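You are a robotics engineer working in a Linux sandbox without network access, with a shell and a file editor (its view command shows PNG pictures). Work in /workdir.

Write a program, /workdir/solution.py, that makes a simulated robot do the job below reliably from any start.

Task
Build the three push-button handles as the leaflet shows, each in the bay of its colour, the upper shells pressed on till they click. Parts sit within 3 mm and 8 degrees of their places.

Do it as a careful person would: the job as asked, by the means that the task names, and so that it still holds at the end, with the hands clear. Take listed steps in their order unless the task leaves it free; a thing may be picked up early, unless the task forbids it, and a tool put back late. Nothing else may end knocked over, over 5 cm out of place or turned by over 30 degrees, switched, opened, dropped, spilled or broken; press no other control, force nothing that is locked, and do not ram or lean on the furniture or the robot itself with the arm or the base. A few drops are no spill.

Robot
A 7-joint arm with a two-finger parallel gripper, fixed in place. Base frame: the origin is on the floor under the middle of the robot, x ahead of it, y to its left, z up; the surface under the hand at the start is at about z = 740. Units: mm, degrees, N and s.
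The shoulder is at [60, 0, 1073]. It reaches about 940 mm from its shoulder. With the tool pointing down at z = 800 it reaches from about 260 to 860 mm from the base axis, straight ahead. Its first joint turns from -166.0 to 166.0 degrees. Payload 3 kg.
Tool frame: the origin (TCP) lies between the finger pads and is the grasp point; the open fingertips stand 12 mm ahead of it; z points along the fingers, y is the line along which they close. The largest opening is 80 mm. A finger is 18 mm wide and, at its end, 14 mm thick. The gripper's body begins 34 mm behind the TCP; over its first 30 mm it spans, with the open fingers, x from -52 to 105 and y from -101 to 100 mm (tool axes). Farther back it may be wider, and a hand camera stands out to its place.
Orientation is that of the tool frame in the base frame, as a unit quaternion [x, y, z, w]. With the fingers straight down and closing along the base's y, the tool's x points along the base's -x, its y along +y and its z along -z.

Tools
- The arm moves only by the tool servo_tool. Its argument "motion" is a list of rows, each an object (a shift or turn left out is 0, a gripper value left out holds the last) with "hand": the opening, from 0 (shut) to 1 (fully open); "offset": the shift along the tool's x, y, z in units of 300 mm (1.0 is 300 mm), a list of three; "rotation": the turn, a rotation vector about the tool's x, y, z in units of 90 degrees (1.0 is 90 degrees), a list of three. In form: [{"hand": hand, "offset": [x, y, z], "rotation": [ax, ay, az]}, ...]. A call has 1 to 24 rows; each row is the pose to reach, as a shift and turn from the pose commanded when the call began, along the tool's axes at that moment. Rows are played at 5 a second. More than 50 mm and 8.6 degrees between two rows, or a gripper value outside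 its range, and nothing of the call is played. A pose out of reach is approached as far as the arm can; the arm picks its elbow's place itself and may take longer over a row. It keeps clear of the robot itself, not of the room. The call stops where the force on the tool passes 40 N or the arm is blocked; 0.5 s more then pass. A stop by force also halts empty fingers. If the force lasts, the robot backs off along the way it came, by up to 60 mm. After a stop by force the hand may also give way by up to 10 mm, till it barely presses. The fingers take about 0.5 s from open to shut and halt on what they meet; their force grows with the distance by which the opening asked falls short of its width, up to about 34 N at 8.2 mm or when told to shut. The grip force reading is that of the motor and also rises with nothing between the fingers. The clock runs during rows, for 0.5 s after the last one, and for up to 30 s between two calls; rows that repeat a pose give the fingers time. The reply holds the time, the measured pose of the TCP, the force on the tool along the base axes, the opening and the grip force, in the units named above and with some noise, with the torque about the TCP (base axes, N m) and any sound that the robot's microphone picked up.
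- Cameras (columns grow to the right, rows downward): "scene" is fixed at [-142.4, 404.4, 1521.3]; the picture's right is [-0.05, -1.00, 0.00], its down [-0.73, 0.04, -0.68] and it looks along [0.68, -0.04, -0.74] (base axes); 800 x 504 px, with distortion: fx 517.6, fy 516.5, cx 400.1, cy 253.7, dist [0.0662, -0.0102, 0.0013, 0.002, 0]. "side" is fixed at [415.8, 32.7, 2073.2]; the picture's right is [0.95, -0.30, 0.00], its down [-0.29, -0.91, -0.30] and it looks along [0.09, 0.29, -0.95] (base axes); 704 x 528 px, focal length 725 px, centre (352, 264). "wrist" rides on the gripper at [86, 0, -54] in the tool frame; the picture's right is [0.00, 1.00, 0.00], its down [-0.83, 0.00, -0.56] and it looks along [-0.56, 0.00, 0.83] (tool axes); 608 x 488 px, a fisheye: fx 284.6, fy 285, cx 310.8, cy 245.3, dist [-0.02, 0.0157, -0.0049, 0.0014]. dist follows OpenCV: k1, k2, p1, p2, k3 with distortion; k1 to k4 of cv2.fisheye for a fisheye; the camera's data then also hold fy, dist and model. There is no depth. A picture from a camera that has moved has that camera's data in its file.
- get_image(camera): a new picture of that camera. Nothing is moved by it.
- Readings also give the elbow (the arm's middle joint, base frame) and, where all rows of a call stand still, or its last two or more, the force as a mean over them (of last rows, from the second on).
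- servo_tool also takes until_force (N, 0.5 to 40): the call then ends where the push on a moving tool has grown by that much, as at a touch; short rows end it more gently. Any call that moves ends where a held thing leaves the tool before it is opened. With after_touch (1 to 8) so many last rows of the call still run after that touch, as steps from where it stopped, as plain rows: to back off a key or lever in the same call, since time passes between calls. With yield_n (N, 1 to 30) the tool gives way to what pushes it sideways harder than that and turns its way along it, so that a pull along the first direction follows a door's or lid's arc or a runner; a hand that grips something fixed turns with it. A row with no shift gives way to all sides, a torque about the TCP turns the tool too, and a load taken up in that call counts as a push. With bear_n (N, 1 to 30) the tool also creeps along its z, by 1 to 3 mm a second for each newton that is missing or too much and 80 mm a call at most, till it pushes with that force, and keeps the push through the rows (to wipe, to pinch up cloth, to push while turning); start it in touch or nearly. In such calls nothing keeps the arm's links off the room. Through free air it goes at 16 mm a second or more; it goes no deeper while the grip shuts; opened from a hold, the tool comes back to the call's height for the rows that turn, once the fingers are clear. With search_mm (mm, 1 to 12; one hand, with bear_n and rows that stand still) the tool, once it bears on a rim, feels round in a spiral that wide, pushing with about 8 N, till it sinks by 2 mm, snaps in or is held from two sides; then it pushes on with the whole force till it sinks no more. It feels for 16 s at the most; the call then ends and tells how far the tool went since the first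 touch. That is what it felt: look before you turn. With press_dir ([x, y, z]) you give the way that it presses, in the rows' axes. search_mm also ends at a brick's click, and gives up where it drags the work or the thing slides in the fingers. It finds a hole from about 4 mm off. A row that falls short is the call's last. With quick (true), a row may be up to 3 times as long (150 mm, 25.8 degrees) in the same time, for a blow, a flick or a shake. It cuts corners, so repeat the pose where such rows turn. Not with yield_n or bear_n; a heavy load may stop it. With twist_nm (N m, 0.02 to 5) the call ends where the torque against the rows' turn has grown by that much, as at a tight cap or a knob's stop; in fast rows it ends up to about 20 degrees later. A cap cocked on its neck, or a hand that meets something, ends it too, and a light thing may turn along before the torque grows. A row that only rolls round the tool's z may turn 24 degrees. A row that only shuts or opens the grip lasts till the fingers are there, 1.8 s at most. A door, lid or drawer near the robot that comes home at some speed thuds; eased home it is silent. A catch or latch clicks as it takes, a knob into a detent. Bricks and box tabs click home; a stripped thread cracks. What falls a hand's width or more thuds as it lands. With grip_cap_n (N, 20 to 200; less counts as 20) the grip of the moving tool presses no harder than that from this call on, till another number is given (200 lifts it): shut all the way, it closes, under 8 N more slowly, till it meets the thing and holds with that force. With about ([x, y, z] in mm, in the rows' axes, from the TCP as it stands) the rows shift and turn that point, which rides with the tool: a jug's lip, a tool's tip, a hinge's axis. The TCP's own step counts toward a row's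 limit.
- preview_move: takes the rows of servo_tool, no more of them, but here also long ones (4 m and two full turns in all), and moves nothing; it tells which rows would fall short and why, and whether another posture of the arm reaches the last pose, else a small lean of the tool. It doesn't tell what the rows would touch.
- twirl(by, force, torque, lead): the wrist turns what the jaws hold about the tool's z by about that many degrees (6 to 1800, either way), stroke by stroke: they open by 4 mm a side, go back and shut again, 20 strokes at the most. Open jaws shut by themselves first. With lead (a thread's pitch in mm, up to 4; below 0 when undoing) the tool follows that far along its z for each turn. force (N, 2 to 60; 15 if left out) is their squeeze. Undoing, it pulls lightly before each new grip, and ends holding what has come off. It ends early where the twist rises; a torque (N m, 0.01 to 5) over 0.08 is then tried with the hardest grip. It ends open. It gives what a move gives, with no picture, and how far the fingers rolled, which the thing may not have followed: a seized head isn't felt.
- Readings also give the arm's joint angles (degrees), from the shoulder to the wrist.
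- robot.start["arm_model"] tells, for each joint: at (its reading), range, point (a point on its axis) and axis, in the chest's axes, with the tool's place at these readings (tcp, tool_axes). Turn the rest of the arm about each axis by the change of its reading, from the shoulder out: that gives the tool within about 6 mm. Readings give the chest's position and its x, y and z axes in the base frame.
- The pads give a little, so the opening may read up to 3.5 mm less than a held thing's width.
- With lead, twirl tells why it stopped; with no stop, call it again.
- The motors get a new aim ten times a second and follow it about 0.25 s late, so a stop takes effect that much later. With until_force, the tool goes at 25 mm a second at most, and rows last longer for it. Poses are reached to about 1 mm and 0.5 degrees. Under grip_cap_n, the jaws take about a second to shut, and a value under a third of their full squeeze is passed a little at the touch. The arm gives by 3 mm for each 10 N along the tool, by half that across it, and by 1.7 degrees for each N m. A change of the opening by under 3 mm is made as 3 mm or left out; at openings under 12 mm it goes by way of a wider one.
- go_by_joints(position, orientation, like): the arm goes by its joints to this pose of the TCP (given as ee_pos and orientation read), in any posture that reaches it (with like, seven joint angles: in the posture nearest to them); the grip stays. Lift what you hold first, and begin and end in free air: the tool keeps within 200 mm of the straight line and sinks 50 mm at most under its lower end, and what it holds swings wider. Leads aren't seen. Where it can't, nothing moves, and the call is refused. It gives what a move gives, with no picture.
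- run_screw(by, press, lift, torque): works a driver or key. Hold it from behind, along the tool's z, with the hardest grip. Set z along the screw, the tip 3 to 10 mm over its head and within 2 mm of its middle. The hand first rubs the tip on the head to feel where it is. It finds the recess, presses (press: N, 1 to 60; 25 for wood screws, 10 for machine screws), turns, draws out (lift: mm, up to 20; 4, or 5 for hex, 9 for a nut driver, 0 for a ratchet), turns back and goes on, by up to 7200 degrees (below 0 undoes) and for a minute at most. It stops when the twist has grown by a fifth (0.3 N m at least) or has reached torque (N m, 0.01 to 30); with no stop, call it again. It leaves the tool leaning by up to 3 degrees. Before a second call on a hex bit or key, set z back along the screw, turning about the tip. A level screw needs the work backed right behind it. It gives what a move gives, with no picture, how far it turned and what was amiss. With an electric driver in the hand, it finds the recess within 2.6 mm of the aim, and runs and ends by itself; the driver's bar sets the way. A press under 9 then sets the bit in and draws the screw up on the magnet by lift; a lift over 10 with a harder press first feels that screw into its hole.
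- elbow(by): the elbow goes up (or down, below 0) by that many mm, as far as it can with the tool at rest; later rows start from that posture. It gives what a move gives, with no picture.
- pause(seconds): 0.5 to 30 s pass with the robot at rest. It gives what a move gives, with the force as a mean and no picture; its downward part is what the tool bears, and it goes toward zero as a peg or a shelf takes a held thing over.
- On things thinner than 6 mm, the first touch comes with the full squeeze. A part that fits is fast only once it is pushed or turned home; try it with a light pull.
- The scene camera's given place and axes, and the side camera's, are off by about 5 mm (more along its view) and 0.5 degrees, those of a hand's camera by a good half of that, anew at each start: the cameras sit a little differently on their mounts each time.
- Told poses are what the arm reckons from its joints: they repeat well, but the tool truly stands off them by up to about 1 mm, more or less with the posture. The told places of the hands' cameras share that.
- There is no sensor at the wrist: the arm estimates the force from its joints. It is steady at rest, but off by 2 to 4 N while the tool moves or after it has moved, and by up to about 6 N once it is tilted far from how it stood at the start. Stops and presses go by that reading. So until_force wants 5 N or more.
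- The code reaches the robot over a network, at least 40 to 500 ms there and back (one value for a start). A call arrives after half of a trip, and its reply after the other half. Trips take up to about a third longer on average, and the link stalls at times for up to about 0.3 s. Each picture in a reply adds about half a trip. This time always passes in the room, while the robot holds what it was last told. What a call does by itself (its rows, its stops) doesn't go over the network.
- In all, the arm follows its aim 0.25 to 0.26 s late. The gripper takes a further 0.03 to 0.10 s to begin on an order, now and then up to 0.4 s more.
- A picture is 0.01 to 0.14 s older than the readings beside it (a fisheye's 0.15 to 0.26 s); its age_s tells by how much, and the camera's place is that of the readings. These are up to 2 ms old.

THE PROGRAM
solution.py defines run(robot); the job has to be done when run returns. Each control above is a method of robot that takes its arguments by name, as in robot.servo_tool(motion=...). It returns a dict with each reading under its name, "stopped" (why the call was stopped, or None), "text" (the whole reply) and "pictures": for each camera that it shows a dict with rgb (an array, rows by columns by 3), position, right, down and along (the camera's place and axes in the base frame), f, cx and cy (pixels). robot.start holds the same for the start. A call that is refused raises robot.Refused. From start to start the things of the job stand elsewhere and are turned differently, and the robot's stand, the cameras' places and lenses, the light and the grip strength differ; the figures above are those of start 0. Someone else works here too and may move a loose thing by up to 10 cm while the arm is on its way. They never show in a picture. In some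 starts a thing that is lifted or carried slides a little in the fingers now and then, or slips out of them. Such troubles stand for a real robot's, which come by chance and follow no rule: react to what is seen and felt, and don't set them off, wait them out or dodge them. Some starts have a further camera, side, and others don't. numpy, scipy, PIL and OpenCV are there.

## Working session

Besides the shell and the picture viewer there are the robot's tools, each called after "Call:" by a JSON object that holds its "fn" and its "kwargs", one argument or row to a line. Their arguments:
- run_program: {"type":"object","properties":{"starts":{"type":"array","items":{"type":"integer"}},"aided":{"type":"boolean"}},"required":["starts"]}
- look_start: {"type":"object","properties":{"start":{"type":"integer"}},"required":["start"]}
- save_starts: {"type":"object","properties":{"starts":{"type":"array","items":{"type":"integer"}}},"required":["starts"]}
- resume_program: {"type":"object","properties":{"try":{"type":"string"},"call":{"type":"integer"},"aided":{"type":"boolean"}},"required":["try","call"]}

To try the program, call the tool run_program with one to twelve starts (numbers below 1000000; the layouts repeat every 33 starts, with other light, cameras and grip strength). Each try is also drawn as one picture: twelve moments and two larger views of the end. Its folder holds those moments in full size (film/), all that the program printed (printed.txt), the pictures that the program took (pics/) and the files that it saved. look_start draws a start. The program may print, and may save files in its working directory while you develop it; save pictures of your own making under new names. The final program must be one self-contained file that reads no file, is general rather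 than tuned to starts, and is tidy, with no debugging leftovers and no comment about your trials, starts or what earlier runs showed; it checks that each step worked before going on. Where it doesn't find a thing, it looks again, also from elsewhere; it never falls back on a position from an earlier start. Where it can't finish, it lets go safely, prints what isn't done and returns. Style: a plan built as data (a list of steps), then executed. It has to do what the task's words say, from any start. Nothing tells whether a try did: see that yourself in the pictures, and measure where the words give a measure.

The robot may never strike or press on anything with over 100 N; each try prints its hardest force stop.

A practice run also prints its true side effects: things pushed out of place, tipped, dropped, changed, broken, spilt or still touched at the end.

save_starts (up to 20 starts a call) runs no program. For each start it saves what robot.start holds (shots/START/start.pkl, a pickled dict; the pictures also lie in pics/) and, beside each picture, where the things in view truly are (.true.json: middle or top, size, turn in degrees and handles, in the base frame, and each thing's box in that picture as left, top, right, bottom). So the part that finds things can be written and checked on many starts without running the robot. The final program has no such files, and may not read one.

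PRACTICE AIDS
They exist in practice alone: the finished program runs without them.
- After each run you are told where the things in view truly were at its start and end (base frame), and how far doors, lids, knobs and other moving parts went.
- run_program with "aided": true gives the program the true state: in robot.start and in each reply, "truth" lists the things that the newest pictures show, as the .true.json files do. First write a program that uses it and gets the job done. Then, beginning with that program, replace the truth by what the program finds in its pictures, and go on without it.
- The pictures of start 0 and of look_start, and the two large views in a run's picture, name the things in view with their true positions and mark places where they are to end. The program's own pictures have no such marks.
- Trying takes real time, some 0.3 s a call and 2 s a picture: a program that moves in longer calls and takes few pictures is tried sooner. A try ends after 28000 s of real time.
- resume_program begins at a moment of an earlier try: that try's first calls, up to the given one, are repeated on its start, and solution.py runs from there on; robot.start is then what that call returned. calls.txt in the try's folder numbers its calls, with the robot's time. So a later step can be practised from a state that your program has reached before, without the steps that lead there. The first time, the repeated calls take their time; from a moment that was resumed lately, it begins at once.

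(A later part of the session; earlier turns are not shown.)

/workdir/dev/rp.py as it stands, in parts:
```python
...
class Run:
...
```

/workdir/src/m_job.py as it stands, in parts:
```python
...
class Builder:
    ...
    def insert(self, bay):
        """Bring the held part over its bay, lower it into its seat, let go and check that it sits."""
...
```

Call:
{"fn": "run_program", "kwargs": {
  "starts": [25,26],
  "aided": true
}}

```text
start 25: the program ran to its end; ended at 423 s after 295 calls; force stops 1, the hardest at 40 N; side effects: none; picture: runs/015_start25/film.png
truly, at the start (base frame, mm): red lower shell middle [852.0, 141.0, 747.0], turned 74.0 degrees; metal shaft socket middle [628.0, -287.0, 757.0], turned -174.0 degrees; white catch middle [641.0, -104.0, 757.0], turned -75.0 degrees; black push button middle [448.0, -376.0, 750.0], turned 77.0 degrees; yellow lower shell middle [596.0, 194.0, 747.0], turned 89.0 degrees; metal shaft socket middle [641.0, -203.0, 756.0], turned 31.0 degrees; white catch middle [518.0, -183.0, 749.0], turned 172.0 degrees; black push button middle [528.0, 0.0, 750.0], turned 157.0 degrees; teal lower shell middle [748.0, -140.0, 747.0], turned 67.0 degrees; metal shaft socket middle [594.0, -226.0, 755.0], turned -6.0 degrees; white catch middle [543.0, -480.0, 749.0], turned 94.0 degrees; black push button middle [705.0, -487.0, 750.0], turned 8.0 degrees; red upper shell middle [671.0, 23.0, 758.0], turned 69.0 degrees; yellow upper shell middle [534.0, 109.0, 757.0], turned 61.0 degrees; teal upper shell middle [573.0, -72.0, 753.0], turned 5.0 degrees; button board middle [604.0, -338.0, 749.0], turned -95.0 degrees
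truly, at the end (base frame, mm): red lower shell middle [852.0, 141.0, 747.0], turned 74.0 degrees; metal shaft socket middle [624.0, -265.0, 755.0], turned -172.0 degrees; white catch middle [636.0, -133.0, 757.0], turned -75.0 degrees; black push button middle [442.0, -362.0, 749.0], turned 68.0 degrees; yellow lower shell middle [529.0, 194.0, 747.0], turned 89.0 degrees; metal shaft socket middle [641.0, -203.0, 756.0], turned 31.0 degrees; white catch middle [518.0, -183.0, 749.0], turned 172.0 degrees; black push button middle [528.0, 0.0, 750.0], turned 157.0 degrees; teal lower shell middle [751.0, -151.0, 747.0], turned 63.0 degrees; metal shaft socket middle [554.0, -234.0, 748.0], turned -2.0 degrees; white catch middle [543.0, -480.0, 749.0], turned 94.0 degrees; black push button middle [705.0, -487.0, 750.0], turned 8.0 degrees; red upper shell middle [671.0, 23.0, 758.0], turned 69.0 degrees; yellow upper shell middle [516.0, 104.0, 754.0], turned 55.0 degrees; teal upper shell middle [542.0, -72.0, 749.0], turned 180.0 degrees; button board middle [604.0, -338.0, 749.0], turned -95.0 degrees
the red handle is NOT done
the yellow handle is NOT done
the teal handle is NOT done

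start 26: the program crashed; ended at 483 s after 236 calls; force stops 0; side effects: none; picture: runs/015_start26/film.png
truly, at the start (base frame, mm): red lower shell middle [374.0, 566.0, 756.0], turned -24.0 degrees; metal shaft socket middle [812.0, 230.0, 755.0], turned 58.0 degrees; white catch middle [892.0, 246.0, 749.0], turned 176.0 degrees; black push button middle [524.0, 307.0, 749.0], turned 134.0 degrees; yellow lower shell middle [653.0, 476.0, 747.0], turned 158.0 degrees; metal shaft socket middle [798.0, 364.0, 753.0], turned 4.0 degrees; white catch middle [664.0, 157.0, 748.0], turned 63.0 degrees; black push button middle [472.0, 286.0, 750.0], turned -156.0 degrees; teal lower shell middle [534.0, 249.0, 747.0], turned -15.0 degrees; metal shaft socket middle [661.0, 390.0, 760.0], turned -50.0 degrees; white catch middle [692.0, 424.0, 749.0], turned 133.0 degrees; black push button middle [685.0, 107.0, 750.0], turned 168.0 degrees; red upper shell middle [465.0, 383.0, 751.0], turned 80.0 degrees; yellow upper shell middle [535.0, 629.0, 758.0], turned 85.0 degrees; teal upper shell middle [506.0, 738.0, 752.0], turned -54.0 degrees; button board middle [735.0, 262.0, 749.0], turned -44.0 degrees
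truly, at the end (base frame, mm): red lower shell middle [374.0, 566.0, 756.0], turned -24.0 degrees; metal shaft socket middle [812.0, 230.0, 755.0], turned 58.0 degrees; white catch middle [892.0, 246.0, 749.0], turned 176.0 degrees; black push button middle [512.0, 314.0, 749.0], turned 151.0 degrees; yellow lower shell middle [653.0, 476.0, 747.0], turned 158.0 degrees; metal shaft socket middle [798.0, 364.0, 753.0], turned 4.0 degrees; white catch middle [664.0, 157.0, 748.0], turned 63.0 degrees; black push button middle [472.0, 286.0, 750.0], turned -156.0 degrees; teal lower shell middle [534.0, 249.0, 747.0], turned -15.0 degrees; metal shaft socket middle [661.0, 390.0, 760.0], turned -50.0 degrees; white catch middle [692.0, 424.0, 749.0], turned 133.0 degrees; black push button middle [685.0, 107.0, 750.0], turned 168.0 degrees; red upper shell middle [465.0, 383.0, 751.0], turned 80.0 degrees; yellow upper shell middle [535.0, 629.0, 758.0], turned 85.0 degrees; teal upper shell middle [584.0, 697.0, 749.0], turned -58.0 degrees; button board middle [735.0, 262.0, 749.0], turned -44.0 degrees
Traceback (most recent call last):
  File "solution.py", line 2318, in run
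    try: _run(_Spy(robot))
         ~~~~^^^^^^^^^^^^^
  File "solution.py", line 2221, in run
    action(builder, *arguments)
    ~~~~~~^^^^^^^^^^^^^^^^^^^^^
  File "solution.py", line 2331, in _drags
    sc.confirm(p,sc.look_round(p.middle)); way=choose_drag(b.arm,sc.relief(p),p)
    ~~~~~~~~~~^^^^^^^^^^^^^^^^^^^^^^^^^^^
  File "solution.py", line 1764, in confirm
    self.lose(part, part.middle)
    ~~~~~~~~~^^^^^^^^^^^^^^^^^^^
  File "solution.py", line 2266, in new
    out=old(*a,**k); text=show(out,pre,*a,**k)
  File "solution.py", line 1770, in lose
    self.parts.remove(part)
    ~~~~~~~~~~~~~~~~~^^^^^^
ValueError: list.remove(x): x not in list
```

```bash
cd /workdir; for s in 25 26; do sed -n '/feel_height/,$p' runs/015_start$s/trace.txt | grep "DRAG\|servo_tool\|search\|lose" | cut -c1-200; done; python3 - <<'E'
import sys; sys.path.insert(0,'dev')
from rp import *
r=Run('015_start25')
for c,l in enumerate(r.log):
    if l and 'bear_n' in l[1]: print(c,len(l[1]['motion']),np.array(l[2]['ee_pos'])-r.log[c-1][2]['ee_pos'],l[2]['wrist_force'],l[2]['time_s']-r.log[c-1][2]['time_s'],r.log[c-1][2]['wrist_force'],l[2]['stopped'])
E
```

```text
[92]     servo_tool stop: stopped in row 6: touch [] z 24.3 F [-0.3, 1.1, 0.8] gap 0.0
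[118] search known 15 missing [] (6.5s)
[118] lose button at [ 425.62 -357.75  747.92] (7.0s)
[118] DRAG STUCK button the part is not where it was expected
[136] DRAGGED socket tilt 31 asked [-50.   0.   0.] tool [-48.2  -0.7  -5.8] seen [-39.6   -8.28  -4.97] [ 554.82 -235.04  748.79] yaw 88.4 tilt 8.0
[146]     servo_tool stop: stopped in row 5: touch [] z 28.7 F [0.2, 0.6, 0.6] gap 0.0
[174] search known 15 missing [] (2.7s)
[174] lose upper at [522.36 -72.52 746.14] (3.3s)
[174] DRAG STUCK upper the part is not where it was expected
[184]     servo_tool stop: stopped in row 6: touch [] z 32.7 F [0.8, 0.1, -0.1] gap 0.0
[204] search known 15 missing [] (1.1s)
[204] lose upper at [483.68 107.99 745.1 ] (1.6s)
[204] DRAG STUCK upper the part is not where it was expected
[214]     servo_tool stop: stopped in row 4: touch [] z 31.2 F [-1.0, 1.5, 1.9] gap 0.0
[222] DRAGGED socket tilt 6 asked [-5.21 29.54  0.  ] tool [-5.5 29.5 -3.6] seen [-3.3  22.41 -1.63] [ 624.17 -265.9   755.33] yaw -82.9 tilt 2.3
[232]     servo_tool stop: stopped in row 7: touch [] z 18.7 F [0.5, 0.3, -1.0] gap 0.0
[233]     servo_tool stop: stopped in row 7: the force on the tool passed its limit at 40 N (the  [] z 15.4 F [-1.2, -0.3, 0.5] gap 0.0
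[258] search known 15 missing [] (3.2s)
[258] lose lower at [ 749.37 -152.37  744.36] (3.8s)
[258] DRAG STUCK lower the part is not where it was expected
[268]     servo_tool stop: stopped in row 7: touch [] z 15.9 F [0.0, 1.5, 0.8] gap 0.0
[277] DRAGGED lower tilt 0 asked [-75.   0.   0.] tool [-74.6  -0.9  -0.6] seen [-67.23   0.67  -0.07] [533.05 193.27 739.76] yaw 178.6 tilt 0.0
[287]     servo_tool stop: stopped in row 6: touch [] z 31.5 F [0.6, 0.7, -0.6] gap 0.0
[295] DRAGGED catch tilt 0 asked [ -5.21 -29.54   0.  ] tool [ -4.3 -28.8  -0.3] seen [ -4.89 -29.     0.1 ] [ 638.72 -133.41  748.22] yaw 14.3 tilt 0.0
[114]     servo_tool stop: stopped in row 6: touch [] z 23.0 F [-0.8, -2.2, 1.9] gap 0.0
[140] search known 14 missing [('teal', 'upper')] (6.7s)
[146] search known 14 missing [('teal', 'upper')] (0.2s)
[152] search known 14 missing [('teal', 'upper')] (0.2s)
[158] search known 14 missing [('teal', 'upper')] (0.2s)
[228] search known 15 missing [] (48.6s)
[228] lose button at [496.59 319.17 747.9 ] (63.3s)
[228] DRAG STUCK button the part is not where it was expected
    self.lose(part, part.middle)
  File "solution.py", line 1770, in lose
93 12 [-22.6  18.3  -2.5] [-0.4, 0.5, 5.0] 3.0 [-0.3, 1.1, 0.8] None
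129 20 [-48.2  -0.7  -5.8] [1.2, -0.2, 6.6] 4.600000000000023 [0.5, 1.6, 3.2] None
147 20 [-50.4   0.5  -6.3] [0.2, 1.0, -0.4] 4.5 [0.2, 0.6, 0.6] None
185 21 [-50.2  -0.1 -11.2] [1.1, -0.6, 6.6] 4.800000000000011 [0.8, 0.1, -0.1] None
215 12 [-5.5 29.5 -3.6] [0.6, -0.1, 2.7] 3.0 [-1.0, 1.5, 1.9] None
233 20 [  1.  -10.7  -3.3] [-1.2, -0.3, 0.5] 1.8999999999999773 [0.5, 0.3, -1.0] stopped in row 7: the force on the tool passed its limit at 40 N (the readings are from after the stop); the commanded pose is now the measured one
269 24 [-57.5  -0.5  -0.6] [2.0, 1.1, 6.7] 5.400000000000034 [0.0, 1.5, 0.8] None
270 7 [-17.1  -0.4   0. ] [2.5, -0.1, 5.0] 2.0 [2.0, 1.1, 6.7] None
288 12 [ -4.3 -28.8  -0.3] [0.7, 3.8, 6.5] 3.0 [0.6, 0.7, -0.6] None
```

```bash
cd /workdir && wc -l src/*.py && cat dev/build.sh && cat /tmp/ed1.py && ls runs | tail -20
```

```text
    99 src/a_base.py
    99 src/b_view.py
   122 src/c_shape.py
   106 src/d_models.py
    60 src/d_parts.py
    97 src/e_fit.py
    49 src/f_colour.py
    63 src/g_kin.py
    80 src/h_bench.py
   138 src/i_arm.py
   409 src/j_find.py
   219 src/k_grip.py
   314 src/l_scout.py
   376 src/m_job.py
  2231 total
#!/bin/bash
# usage: build.sh [extra files appended]
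cd /workdir; cat src/*.py "$@" > solution.py; python3 -c "import ast;ast.parse(open('solution.py').read())" && wc -l solution.py
import re
def sub(f,a,b,n=1):
    s=open('src/'+f).read(); assert s.count(a)>=1,(f,a); assert n!=1 or s.count(a)==1,(f,a,s.count(a)); open('src/'+f,'w').write(s.replace(a,b))
def between(f,a,b,new):
    s=open('src/'+f).read(); i=s.index(a); j=s.index(b,i) if b else len(s); open('src/'+f,'w').write(s[:i]+new+s[j:])
008_start26
008_start3
008_start5
008_start7
009_start38
010_start0
011_start0
012_start0
013_start0
013_start16
013_start3
013_start7
014_start12
014_start22
014_start25
014_start26
014_start3
014_start7
015_start25
015_start26
```

```bash
cd /workdir && cat src/m_job.py
```

```text
# ---------------------------------------------------------------- handling the parts

LIFT = 36.0


class Builder:
    """Takes the parts and puts them into their bays."""

    def __init__(self, robot):
        self.arm = Arm(robot)
        self.scout = Scout(self.arm)
        self.part = self.hold = self.width = None
        self.clicked = set()

    def over(self, grasp):
        """The pose in free air from which the hand sets out for a grasp."""
        relief, points = self.scout.relief(), finger_points(grasp.opening)
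        for height in (26, 34, 44, 56):
            tool = pose(height * way_out(grasp.tool)) @ grasp.tool
            if relief.clears(tool[None], points, 6, 8)[0]:
                break
        return tool

    def aim(self, part, seat):
        """Look at a part from close by until a grasp is settled on, and end above it; None if there is no grasp."""
        arm, scout = self.arm, self.scout
        grasp = choose_grasp(arm, scout.relief(part), part, seat)
        eyes, near = ([apply(self.over(grasp), CAMERA)], grasp.tool) if grasp else ([], None)
        views = [scout.look_at(part.middle, eyes, near)]
        for _ in range(3):
            if grasp:
                arm.set_gap(grasp.opening)
            view = scout.look(scout.relief(), [self.over(grasp)]) if grasp else None
            views.append(view or scout.look_at(part.middle, [view.eye for view in views]))
            scout.confirm(part, views[-3:])
            grasp = choose_grasp(arm, scout.relief(part), part, seat)
            if grasp is None or (view and np.all(np.less(apart(self.over(grasp), arm.at), (20, 22)))):
                return grasp
        arm.set_gap(grasp.opening)
        arm.travel(scout.relief(), self.over(grasp))
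        return grasp

    def take(self, part, grasp):
        """Close the fingers on a part and lift it."""
        arm, start = self.arm, self.over(grasp)
        part.tried.append(grasp.tool)
        arm.line(start, gap=grasp.opening)
        if arm.line(pose(12 * way_out(grasp.tool)) @ grasp.tool, 6, until_force=8):
            arm.line(grasp.tool, 3, until_force=8)
        if apart(arm.at, grasp.tool)[0] > 2.5:
            arm.line(start, 12)
            raise Stuck("the fingers met something beside the part")
        arm.set_gap(grasp.width + 3, grasp.width - 2, 0, 0)
        widths = (grasp.width, grasp.width + 1.5) if grasp.firm else (PINCHES[part.kind.name].widths.min(), grasp.opening)
        if not widths[0] - 5 < arm.gap < widths[1]:
            arm.set_gap(grasp.opening, grasp.opening)
            arm.line(start, 12)
            raise Stuck("the fingers did not close on the part as planned")
        off = apply(inv(grasp.tool), arm.at[:3, 3])
        self.part, self.hold, self.width = part, grasp.hold @ shift(off[0], 0, off[2]), min(arm.gap, grasp.width)
        self.scout.parts.remove(part)
        arm.rise(LIFT)
        self.check_grip()

    @property
    def holding(self):
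        return self.part is not None and self.arm.gap > self.width - 5.5

    def check_grip(self):
        """If the part has left the fingers, look for it and raise Stuck."""
        if self.part and not self.holding:
            part, point = self.let_go(), np.r_[self.arm.at[:2, 3], TABLE_LEVEL + 10]
            self.arm.rise(30)
            self.arm.set_gap(40)
            self.scout.lose(part, point)
            raise Stuck("the part slipped out of the fingers")

    def let_go(self):
        """Note that the fingers no longer hold their part."""
        part, self.part = self.part, None
        part.pose = self.arm.at @ inv(self.hold)
        self.scout.parts.append(part)
        return part

    def carry(self, goal):
        load = apply(inv(self.hold), self.part.kind.skin[::3])
        try:
            self.arm.travel(self.scout.relief(), goal, np.vstack([load, load - 6 * goal[2, :3]]))
        finally:
            self.check_grip()

    def see_hold(self, view):
        """Correct from a picture how the part sits between the pads, where it may have slid; tells if it could."""
        shape, views, down = self.part.kind.shape, [view.within(view.tool)], -view.tool[2, :3]
        fits = []
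        for slide in (0, 2.5, 5, 7.5, 10):
            T = adjust(views, shape, pose(slide * down) @ inv(self.hold), (5, 4, 3, 2, 2),
                       (0.7, 0.7, 1.0 if slide else 0.6), (0.5, 1.5, 0.5), slack=0.01)[0]
            fits.append((agreement(views, shape, T) - 0.06 * (slide > 0), T))
        seen, T = max(fits, key=lambda fit: fit[0])
        if seen > 0.35:
            self.hold = inv(T)
        return seen > 0.35

    def release(self, opening):
        self.arm.set_gap(self.width + 3, opening, opening)
        part = self.let_go()
        self.arm.rise(LIFT)
        return part

    def lay_down(self):
        """Lay the held part on a free place in easy reach, as nearly upright as the hand can turn it."""
        arm, scout, kind = self.arm, self.scout, self.part.kind
        relief, tool = scout.relief(), layings(kind, self.hold[None])[0][0]
        tool = pose(-apply(tool @ inv(self.hold), kind.shape.middle) * (1, 1, 0)) @ tool
        spots = grid(np.arange(-320, 131, 15), np.arange(-285, 286, 15), -PLATE).reshape(-1, 3)
        free = np.minimum(relief.free_radius(spots) - kind.shape.radius, 55)
        spots = apply(scout.jig, spots)
        reach = np.linalg.norm((spots - arm.kinematics.shoulder)[:, :2], axis=1)
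        merit = free / 10 - np.linalg.norm(spots - arm.at[:3, 3], axis=1) / 150 - np.maximum(np.abs(reach - 530) - 70, 0) / 25
        best = np.argsort(-merit)[:40:2]
        tools = np.array([pose(spots[k]) @ turn(Z, yaw) @ tool for k in best for yaw in range(0, 360, 30)])
        opening = min(breadth(kind, self.hold[None])[0] + 12, 80)
        score = room(arm, relief, shift(0, 0, 1) @ tools, self.width, opening) + np.repeat(merit[best], 12)
        score += 0.1 * np.einsum("nij,ij->n", tools[:, :3, :3], arm.at[:3, :3])
        for goal in tools[[k for k in np.argsort(-score)[:60:5] if np.isfinite(score[k])]]:
            try:
                self.carry(shift(0, 0, LIFT) @ goal)
                break
            except NoWay:
                pass
        else:
            raise Stuck("no free place to lay a part down")
        if arm.line(shift(0, 0, 12) @ goal, 6, until_force=8):
            arm.line(shift(0, 0, -1) @ goal, 2, until_force=6)
        self.check_grip()
        part = self.release(opening)
        levelled = nearest_rest(kind, part.pose)[2]
        part.pose = shift(0, 0, spots[0, 2] - apply(levelled, kind.shape.corners)[:, 2].min()) @ levelled

    def sink(self, goal, stages):
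        """Lower the hand to a goal, feeling for the way where the part meets a rim; tells whether it got there.

        stages: shifts from the goal, each with the height down to which it is kept.
        """
        arm, near = self.arm, 2.3 if self.part.kind.name in ("socket", "upper") else 4.0

        def height():
            return arm.at[2, 3] - goal[2, 3]

        for aside, level in stages:
            for attempt in range(4):
                if height() < max(level + 1, near) or not self.holding:
                    break
                if attempt == 3:
                    return False
                aim = pose(aside) @ goal
                arm.line(shift(0, 0, height() + 0.3) @ aim, 2, until_force=6)
                arm.line(shift(0, 0, level) @ aim, 2, until_force=6)
                if height() >= max(level + 1, near) and self.holding:
                    arm.feel_round(3 if attempt < 2 else 4.5)
        return True

    def insert(self, bay):
        """Bring the held part over its bay, lower it into its seat, let go and check that it sits."""
        arm, scout, kind = self.arm, self.scout, self.part.kind
        relief = scout.relief()
        seat = seatings(arm, relief, kind, scout.seat(kind, bay), self.hold[None], np.array([self.width]))[0][0]
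        depth = -relief.above(apply(seat, kind.skin), 2).min()
        stages = scout.lead_in(kind, bay) + [(np.zeros(3), -1.5)]
        arrived = False
        for _ in range(2):
            self.carry(shift(0, 0, depth + 14) @ seat @ self.hold)
            view = arm.picture()
            self.check_grip()
            if not self.see_hold(view):
                break
            goal = scout.register(view, [(kind.shape, view.tool @ inv(self.hold))]) @ seat @ self.hold
            arm.line(pose(stages[0][0] + (depth + 3) * Z) @ goal, 6, until_force=8)
            arrived = self.sink(goal, stages)
            if arrived:
                break
            arm.rise(depth + 10 - (arm.at - goal)[2, 3])
        if not arrived:
            self.lay_down()
            scout.inspect(bay)
            raise Stuck("the part would not go in")
        part = self.release(breadth(kind, self.hold[None])[0] + 5)
        part.bay, part.pose = bay, seat
        scout.inspect(bay, [arm.picture()])

    def move_off(self, part):
        """Take a part and lay it on a free place."""
        grasp = self.aim(part, None)
        if grasp is None:
            return self.make_room(part)
        self.take(part, grasp)
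        self.lay_down()

    def drag(self, part, tool, move):
        """Bear on a part with the shut fingers and draw it along."""
        arm = self.arm
        arm.travel(self.scout.relief(), shift(0, 0, 22) @ tool)
        arm.set_gap(0, 0)
        if arm.line(shift(0, 0, 6) @ tool, 6, until_force=7):
            arm.line(shift(0, 0, -8) @ tool, 2, until_force=6)
        start = arm.at
        arm.line(pose(move) @ arm.aim, 2.5, bear_n=7, press_dir=(-start[2, :3]).tolist())
        arm.aim = arm.at
        part.pose = pose((arm.at - start)[:3, 3]) @ part.pose
        arm.rise(LIFT)

    def make_room(self, part):
        """Move off a loose part that keeps the fingers from this one, or else drag this one into the open."""
        arm, scout = self.arm, self.scout
        others = [other for other in scout.parts if other is not part and not other.bay and np.linalg.norm(
            other.middle - part.middle) < other.kind.shape.radius + part.kind.shape.radius + 45]
        others.sort(key=lambda other: np.linalg.norm(other.middle - part.middle))
        if others and choose_grasp(arm, scout.relief(part, *others), part, None):
            others.sort(key=lambda other: choose_grasp(arm, scout.relief(part, other), part, None) is None)
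            for other in others:
                grasp = choose_grasp(arm, scout.relief(other), other, None) and self.aim(other, None)
                if grasp:
                    self.take(other, grasp)
                    return self.lay_down()
        way = choose_drag(arm, scout.relief(part), part)
        if way is None:
            raise Stuck("there is no way to take the part")
        self.drag(part, *way)

    def in_the_way(self, bays, but=None):
        """The topmost loose part that lies in these bays or in the fingers' room beside them; None if none does."""
        back = inv(self.scout.jig)
        parts = [part for part in self.scout.parts if not part.bay and part is not but and any(
            (np.abs(apply(back @ part.pose, part.kind.skin)[:, :2] - (0, BAY_Y[bay])) < (48, 44)).all(1).any()
            for bay in bays)]
        return max(parts, key=lambda part: part.middle[2], default=None)

    def recover(self):
        """Get the hand into free air and empty."""
        for _ in range(3):
            try:
                if self.arm.at[2, 3] < TABLE_LEVEL + 90:
                    self.arm.rise(30)
                self.check_grip()
                if self.part:
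                    self.lay_down()
                return
            except Stuck as why:
                print(f"while getting the hand free: {why}")
        if self.part:
            self.arm.line(shift(0, 0, TABLE_LEVEL - self.arm.at[2, 3]) @ self.arm.aim, 5, until_force=6)
            self.release(min(self.width + 12, 80))

    # ------------------------------------------------------------ the steps of the plan

    def find_jig(self):
        self.scout.find_jig()

    def find_parts(self):
        self.scout.survey()

    def feel_height(self):
        self.scout.feel_height()

    def clear_jig(self):
        for _ in range(12):
            if not self.in_the_way(COLOURS):
                return
            self.move_off(self.in_the_way(COLOURS))
        raise Stuck("parts still lie on the jig")

    def fit(self, name, bay):
        """Put a part of this kind into a bay, after any part before it that is not in its seat."""
        scout, kind = self.scout, KINDS[name]
        for earlier in list(KINDS)[:list(KINDS).index(name)][-1:]:
            self.fit(earlier, bay)
        for _ in range(8):
            if scout.seated(kind, bay):
                return
            loose = [part for part in scout.parts if part.kind is kind and not part.bay and part.colour in (None, bay)]
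            if not loose:
                scout.survey()
                raise Stuck("the part is not to be seen")
            part = min(loose, key=lambda part: np.linalg.norm(part.middle - self.arm.at[:3, 3]))
            if self.in_the_way([bay], part):
                self.move_off(self.in_the_way([bay], part))
                continue
            grasp = self.aim(part, scout.seat(kind, bay))
            if grasp is None:
                self.make_room(part)
                continue
            self.take(part, grasp)
            if grasp.direct:
                self.insert(bay)
            else:
                self.lay_down()
        if not scout.seated(kind, bay):
            raise Stuck("the part could not be brought to lie so that it can be put in")

    def check(self, bay):
        """See that all that goes inside a handle sits right before it is shut."""
        self.fit("button", bay)
        self.scout.inspect(bay)

    def press(self, bay):
        """Put a handle's upper shell on and press it with the shut fingers, beside the button, till it clicks."""
        arm, scout, kind = self.arm, self.scout, KINDS["upper"]
        clicks = arm.clicks
        self.fit("upper", bay)
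        for x, force in ((-7, 27), (-7, 34), (-22, 32)):
            relief, top = scout.relief(), scout.seat(kind, bay) @ shift(x, 0, 15 + TIP)
            tools = np.array([top @ turn(Z, yaw) @ DOWN for yaw in (0, 180)])
            nearness = np.einsum("nij,ij->n", tools[:, :3, :3], arm.at[:3, :3])
            tool = tools[np.where(arm.reaches(relief, tools), nearness, -9).argmax()]
            arm.travel(relief, shift(0, 0, 18) @ tool)
            arm.set_gap(0, 0)
            arm.line(shift(0, 0, 8) @ tool, 4, until_force=7)
            low = not arm.reading["stopped"] and arm.line(shift(0, 0, 4) @ tool, 2, until_force=7)
            if low:
                arm.line(shift(0, 0, -20) @ tool, 1.1, until_force=force)
            arm.line(shift(0, 0, 30) @ tool, 12)
            if arm.clicks > clicks:
                self.clicked.add(bay)
                return
        upper = scout.seated(kind, bay)
        upper.bay = None
        self.move_off(upper)
        scout.inspect(bay)
        raise Stuck("the shell would not click home")

    def look_over(self):
        """See that each handle that has clicked is whole and in its bay."""
        for bay in sorted(self.clicked):
            upper = self.scout.seated(KINDS["upper"], bay)
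            if not self.scout.proves_seated(upper, self.scout.look_round(upper.middle)):
                print(f"the {bay} handle has clicked but does not look right")

    def park(self):
        self.arm.rise(90)
        self.arm.set_gap(80)


# ---------------------------------------------------------------- the plan

TRIES = 6
PLAN = [("find the jig", Builder.find_jig, ()),
        ("find the parts", Builder.find_parts, ()),
        ("feel the height of the jig", Builder.feel_height, ()),
        ("clear the jig", Builder.clear_jig, ())]
PLAN += [(f"fit the {name} in the {bay} bay", Builder.fit, (name, bay))
         for name in ("lower", "socket", "catch", "button") for bay in COLOURS]
PLAN += [(f"check the {bay} bay", Builder.check, (bay,)) for bay in COLOURS]
PLAN += [(f"put on and press the {bay} upper shell", Builder.press, (bay,)) for bay in COLOURS]
PLAN += [("look the handles over", Builder.look_over, ()),
         ("take the hand away", Builder.park, ())]


def run(robot):
    builder = Builder(robot)
    for name, action, arguments in PLAN:
        for attempt in range(TRIES):
            try:
                if attempt in (2, 4) and builder.scout.parts:
                    builder.find_parts()
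                action(builder, *arguments)
                break
            except (Stuck, robot.Refused) as why:
                print(f"{name}: {why}")
                builder.recover()
        else:
            print(f"gave up: {name}")
            if builder.arm.mount is None:
                break
    for bay in COLOURS:
        print(f"the {bay} handle is {'done' if bay in builder.clicked else 'NOT done'}")
```

```bash
cd /workdir && cat src/k_grip.py
```

```text
# ---------------------------------------------------------------- ways to hold a part

FACES = {  # the closing axis, the box between two faces, and the area of them that makes a firm hold
    "lower": [(Y, box((-28, 28), (-17, 17), (7.5, 15)), 135)],
    "upper": [(Y, box((-28, 28), (-17, 17), (0, 7.5)), 125)],
    "socket": [(Y, box((-10, 18), (-6, 6), (-6, 6)), 105), (X, box((-18, 18), (-6, 6), (-6, 6)), 130),
               (Y, box((-14, -11), (-9, 9), (-9, 9)), 105)],
    "catch": [(Y, box((-8, 8), (-8, 8), (0, 19)), 105), (Z, box((-8, 8), (-8, 8), (0, 19)), 105),
              (X, box((-8, 8), (-8, 8), (12, 19)), 125), (X, box((-13.4, 8), (-2.8, 2.8), (0, 11.7)), 80)],
    "button": [(Y, box((-2, 2), (-7, 7), (10.5, 18.5)), 28), (Y, box((-2, 2), (-9.5, 9.5), (8, 10.5)), 28)]}
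SLANTS = list(itertools.product((0, -12, 12, -24, 24), (0, -15, 15, -28, 28, -40, 40, -52, 52, -63, 63)))
FINGER_TIP = box((-9, 9), (0, 14), (TIP,))


class Pinches:
    """The tool poses, in a part's frame, at which the pads hold it.

    With each go the width held, its worth, and the greatest slant from which the part still squares up between the pads.
    """

    def __init__(self, kind):
        found = []
        for axis, slab, enough in FACES[kind.name]:
            low, high = slab.min(0), slab.max(0)
            middle, width = (low + high) / 2, (high - low) @ axis
            slant = math.degrees(math.atan2(((high - low) * (1 - axis)).max(), width))
            patch = box(*[[m] if k else np.arange(a + 0.25, b, 0.5) for a, b, m, k in zip(low, high, middle, axis)])
            wider = kind.skin[np.abs((kind.skin - middle) @ axis) > width / 2 + 0.6] if not kind.is_shell else patch[:0]
            for sign, pitch in itertools.product((1,) if kind.is_round else (1, -1), range(0, 360, 10)):
                T = pose(middle) @ align(Y, axis) @ turn(Z, 90 - 90 * sign) @ turn(Y, pitch)
                face, ledge, body = (apply(inv(T), p) for p in (patch, wider, kind.shape.corners))
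                xs = np.arange(-24, 25, 6) if kind.is_shell else np.arange(-12, 13, 3)
                zs = np.arange(math.floor(face[:, 2].min()) - TIP + 3, face[:, 2].max() - TIP + 8)
                across, along = self.under(face, xs, zs, 0)
                area = across @ along.T / 4
                x, z = ((across * face[:, k]) @ along.T / (4 * area + 1e-9) for k in (0, 2))
                off = np.abs(x - apply(inv(T), kind.shape.middle)[0]) + np.abs(x - xs[:, None]) + np.abs(z - zs - 5) / 2
                worth = np.minimum(area / enough, 1) - 0.008 * off
                across, along = self.under(ledge, xs, zs, 1.8 if kind.is_round else 1.0)
                fine = (worth > 0.2) & (across @ along.T == 0) & (body[:, 2].min() - zs > -30)
                found += [(T @ shift(xs[i], 0, zs[j]), width, worth[i, j], slant) for i, j in np.argwhere(fine)]
        self.poses, self.widths, self.worth, self.slants = map(np.array, zip(*found))

    @staticmethod
    def under(points, xs, zs, margin):
        """Which points lie within the pad's width and within its length, for each shift of the tool."""
        x, z = points[:, 0] - xs[:, None], points[:, 2] - zs[:, None]
        return 1.0 * (np.abs(x) < 9 + margin), 1.0 * ((z < TIP + margin) & (z > -6.5 - margin))


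PINCHES = {name: Pinches(kind) for name, kind in KINDS.items()}


def alike(kind, T):
    """The poses to plan with for a part at T: every spin of a button, a socket with its top face counted as its top."""
    if kind.is_round:
        T = T @ turn(Z, heading(T[2, :3]) if abs(T[2, 2]) < 0.999 else 0)
        return np.array([T @ turn(Z, spin) for spin in range(0, 360, 15)])
    rolls = [T @ turn(X, roll) for roll in range(0, 360 if kind.name == "socket" else 1, 90)]
    return max(rolls, key=lambda rolled: rolled[2, 2])[None]


def breadth(kind, holds):
    """The opening that just lets the whole part through, for tool poses in its frame."""
    y = kind.shape.corners @ holds[:, :3, 1].T - np.einsum("ni,ni->n", holds[:, :3, 3], holds[:, :3, 1])
    return 2 * np.abs(y).max(0, initial=0)


def way_out(tools):
    """The most upward direction in which the open fingers slide off a part."""
    y = tools[..., :3, 1]
    return unit(Z - y * y[..., 2:])


def fingers_above(relief, tools, gaps, points, radius):
    """How high both fingers stand over everything, for each tool pose with its own opening."""
    out = (tools[:, :3, 1] * gaps[:, None] / 2)[:, None]
    return np.minimum(relief.above(spread(tools, points) + out, radius).min(1),
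                      relief.above(spread(tools, points * (1, -1, 1)) - out, radius).min(1))


def room(arm, relief, tools, shut, opened):
    """From 0 to 1, how much room the arm and the hand have at each pose; -inf where they have none."""
    shut, opened = np.broadcast_to(shut, len(tools)), np.broadcast_to(opened, len(tools))
    live = np.flatnonzero((lean(tools) < 85) & (np.abs(tools[:, 2, 1]) < 0.65) & (opened <= 80))
    spare = arm.kinematics.spare_reach(tools)
    live = live[spare[live] > 0]
    live = live[fingers_above(relief, tools[live], opened[live], FINGER_TIP, 1) > 0.6]
    fine = np.where(spare[live, None] < 30, 8, 1)
    keys = np.round(fine * np.c_[tools[live, :3, 1:3].reshape(-1, 6) * 20, tools[live, :3, 3] / 20])
    _, first, group = np.unique(keys, axis=0, return_index=True, return_inverse=True)
    live = live[arm.reaches(relief, tools[live[first]])[group.ravel()]]
    scores = np.full(len(tools), -np.inf)
    for batch in np.array_split(live, len(live) // 500 + 1):
        batch = batch[relief.clears(tools[batch], BODY_SKIN, 4, 3)]
        T, gaps = tools[batch], opened[batch]
        low = np.minimum(*(fingers_above(relief, T, g, FINGER_SKIN, 1) for g in (shut[batch], gaps)))
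        higher = T.copy()
        higher[:, :3, 3] += 12 * way_out(T)
        low = np.minimum(low, fingers_above(relief, higher, gaps, FINGER_SKIN, 1))
        score = 0.3 * ramp(low, 0.6, 1.8) + 0.2 * relief.clears(T, BODY_SKIN, 12, 8)
        score += sum(0.25 * (fingers_above(relief, T, gaps, FINGER_SKIN, radius) > 0.6) for radius in (2, 4))
        scores[batch] = np.where(low > 0.6, score, -np.inf)
    return scores - 0.012 * lean(tools) - 0.03 * np.maximum(lean(tools) - 35, 0) - 0.5 * ramp(spare, 10, 0)


def seatings(arm, relief, kind, seat, holds, widths):
    """For each way of holding a part, the best of the like poses of its seat and how well the hand fits there."""
    seats = alike(kind, seat)[::2 if kind.is_round else 1]
    tools = (seats[:, None] @ holds).reshape(-1, 4, 4)
    widths, opened = (np.tile(w, len(seats)) for w in (widths, breadth(kind, holds) + 4))
    scores = (room(arm, relief, tools, widths, opened) - 0.1 * np.abs(tools[:, :3, 0] @ seat[:3, 1])).reshape(len(seats), -1)
    return seats[scores.argmax(0)], scores.max(0)


def layings(kind, holds):
    """For each way of holding a part, the tool's best pose over a bare top for letting it go, and its merit.

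    The more upright the part comes to lie, the better.
    """
    rests = np.concatenate([rest @ alike(kind, np.eye(4)) for rest in kind.rests])[:, 2, :3]
    overturned = np.arccos(np.clip(rests[:, 2], -1, 1)) / (np.pi / 2)
    settles = {"lower": 70, "upper": 70, "socket": 45, "catch": 28, "button": 24}[kind.name]
    best, tools = np.full(len(holds), -np.inf), np.tile(np.eye(4), (len(holds), 1, 1))
    for pitch in range(-80, 81, 5):
        tool = turn(Y, pitch) @ DOWN
        ups = holds[:, :3, :3] @ tool[2, :3]
        height = np.einsum("ni,ni->n", holds[:, :3, 3], ups) - (kind.shape.corners @ ups.T).min(0)
        angles = np.degrees(np.arccos(np.clip(ups @ rests.T, -1, 1)))
        hand = min(apply(tool, FINGER_TIP)[:, 2].min() - 0.9, apply(tool, BODY_SKIN)[:, 2].min() - 4)
        fall = np.maximum(-hand - height, 0)
        merit = (-6 * overturned - angles / 20 - 8 * (angles > settles)).max(1) - 0.01 * abs(pitch) - 0.6 * fall
        better = merit > best
        best[better], tools[better] = merit[better], tool
        tools[better, 2, 3] = (height + fall)[better]
    return tools, best


class Grasp:
    """A tool pose for taking a part, with the opening before and the width after; direct: it can go to its seat so."""

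    def __init__(self, tool, hold, opening, width, direct, firm):
        self.tool, self.hold, self.opening, self.width, self.direct, self.firm = tool, hold, opening, width, direct, firm


def candidates(arm, relief, part, slants, least, stride):
    """The grasps of a part that there is room for, as arrays: tool poses, numbers of the pinches, openings, scores.

    slants: turns of the hand away from a square hold, sideways and about the vertical, which the part follows as the
    fingers close; least, stride: try only each so-manieth of the pinches that are worth this much.
    """
    kind, pinches, found = part.kind, PINCHES[part.kind.name], []
    some, poses = np.flatnonzero(pinches.worth > least)[::stride], alike(kind, part.pose)
    square, some = (poses[:, None] @ pinches.poses[some]).reshape(-1, 4, 4), np.tile(some, len(poses))
    pivots = spread(square, 7 * Z[None])[:, 0]
    for roll, yaw in slants:
        tools = turn(Z, yaw) @ square @ turn(X, roll)
        tools[:, :3, 3] = pivots - 7 * tools[:, :3, 2]
        keep = (lean(tools) < 85) & (arm.kinematics.spare_reach(tools) > 0) & (pinches.slants[some] > math.hypot(roll, yaw))
        found.append((tools[keep], some[keep], pinches.worth[some[keep]] - math.hypot(roll, yaw) / 40,
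                      breadth(kind, inv(part.pose) @ tools[keep]) + 4))
    tools, holds, worth, wide = map(np.concatenate, zip(*found))
    widths = pinches.widths[holds]
    opening = np.maximum(wide, widths + 10)
    score = room(arm, relief, tools, widths, opening)
    if score.max(initial=0) < 0.5:
        tight = room(arm, relief, tools, widths, wide) - 0.3
        opening, score = np.where(tight > score, wide, opening), np.maximum(score, tight)
    score += 3 * worth + 0.15 * np.einsum("nij,ij->n", tools[:, :3, :3], arm.at[:3, :3])
    for tried in part.tried:
        turned = 3 - np.abs(np.einsum("nij,ij->nj", tools[:, :3, :3], tried[:3, :3])).sum(1)
        score -= np.exp(-turned / 0.15 - np.sum((tools[:, :3, 3] - tried[:3, 3]) ** 2, 1) / 6 ** 2)
    usable = np.isfinite(score)
    return tools[usable], holds[usable], opening[usable], score[usable]


def choose_grasp(arm, relief, part, seat):
    """The best way to take a part for its seat or, failing that, for laying it down elsewhere; None if there is none."""
    kind, pinches, found = part.kind, PINCHES[part.kind.name], []
    for slants, least, stride in ((SLANTS[:1], 0.2, 1), (SLANTS[1:], 0.45, 5), (SLANTS[1:], 0.2, 1)):
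        firm = len(slants) == 1
        if found and (stride == 1 or lean(found[0][1].tool) < 25):
            break
        tools, holds, opening, score = candidates(arm, relief, part, slants, least, stride)
        some, which = np.unique(holds, return_inverse=True)
        for direct in (True, False)[0 if firm and seat is not None else 1:] if len(some) else ():
            if direct:
                after = seatings(arm, relief, kind, seat, pinches.poses[some], pinches.widths[some])[1]
                after[pinches.worth[some] < 0.42] = -np.inf
            else:
                after = layings(kind, pinches.poses[some])[1]
            total = score + after[which]
            k = total.argmax()
            grasp = Grasp(tools[k], pinches.poses[holds[k]], opening[k], pinches.widths[holds[k]], direct, firm)
            if direct and np.isfinite(total[k]):
                return grasp
            found += [] if direct else [(total[k], grasp)]
    return max(found, key=lambda option: option[0])[1] if found else None


def choose_drag(arm, relief, part):
    """A tool pose on top of a part, and a shift that brings the part to where it has more room; None if there is none."""
    body, middle = apply(part.pose, part.kind.skin), part.middle
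    moves = np.array([apply(turn(Z, angle), far * X) for far in (30, 50, 75) for angle in range(0, 360, 20)])
    ways = body + np.linspace(0, 1, 16)[:, None, None, None] * moves[:, None]
    slides = relief.above(ways).min((0, 2)) > min(relief.above(body).min(), 0) - 1.5
    sole = ways[-1] * (1, 1, 0) + (body[:, 2].min() + 3) * Z
    reach = np.linalg.norm((middle + moves - arm.kinematics.shoulder)[:, :2], axis=1)
    merit = (relief.above(sole, 20) > 0).mean(1) - np.linalg.norm(moves, axis=1) / 400 - ramp(reach, 780, 880)
    top = np.r_[middle[:2], body[np.linalg.norm((body - middle)[:, :2], axis=1) < 10, 2].max()]
    tools = np.array([pose(top) @ turn(Z, yaw) @ turn(Y, pitch) @ DOWN @ shift(-9 * np.sign(pitch), 0, -TIP)
                      for yaw in range(0, 360, 30) for pitch in (0, -15, 15, -30, 30)])
    score = room(arm, relief, tools, 0, 0) + 0.1 * np.einsum("nij,ij->n", tools[:, :3, :3], arm.at[:3, :3])
    for move in moves[slides][np.argsort(-merit[slides])[:8]]:
        total = score + sum(room(arm, relief, pose(share * move) @ tools, 0, 0) for share in (0.5, 1))
        if np.isfinite(total.max()):
            return tools[total.argmax()], move
    return None
```

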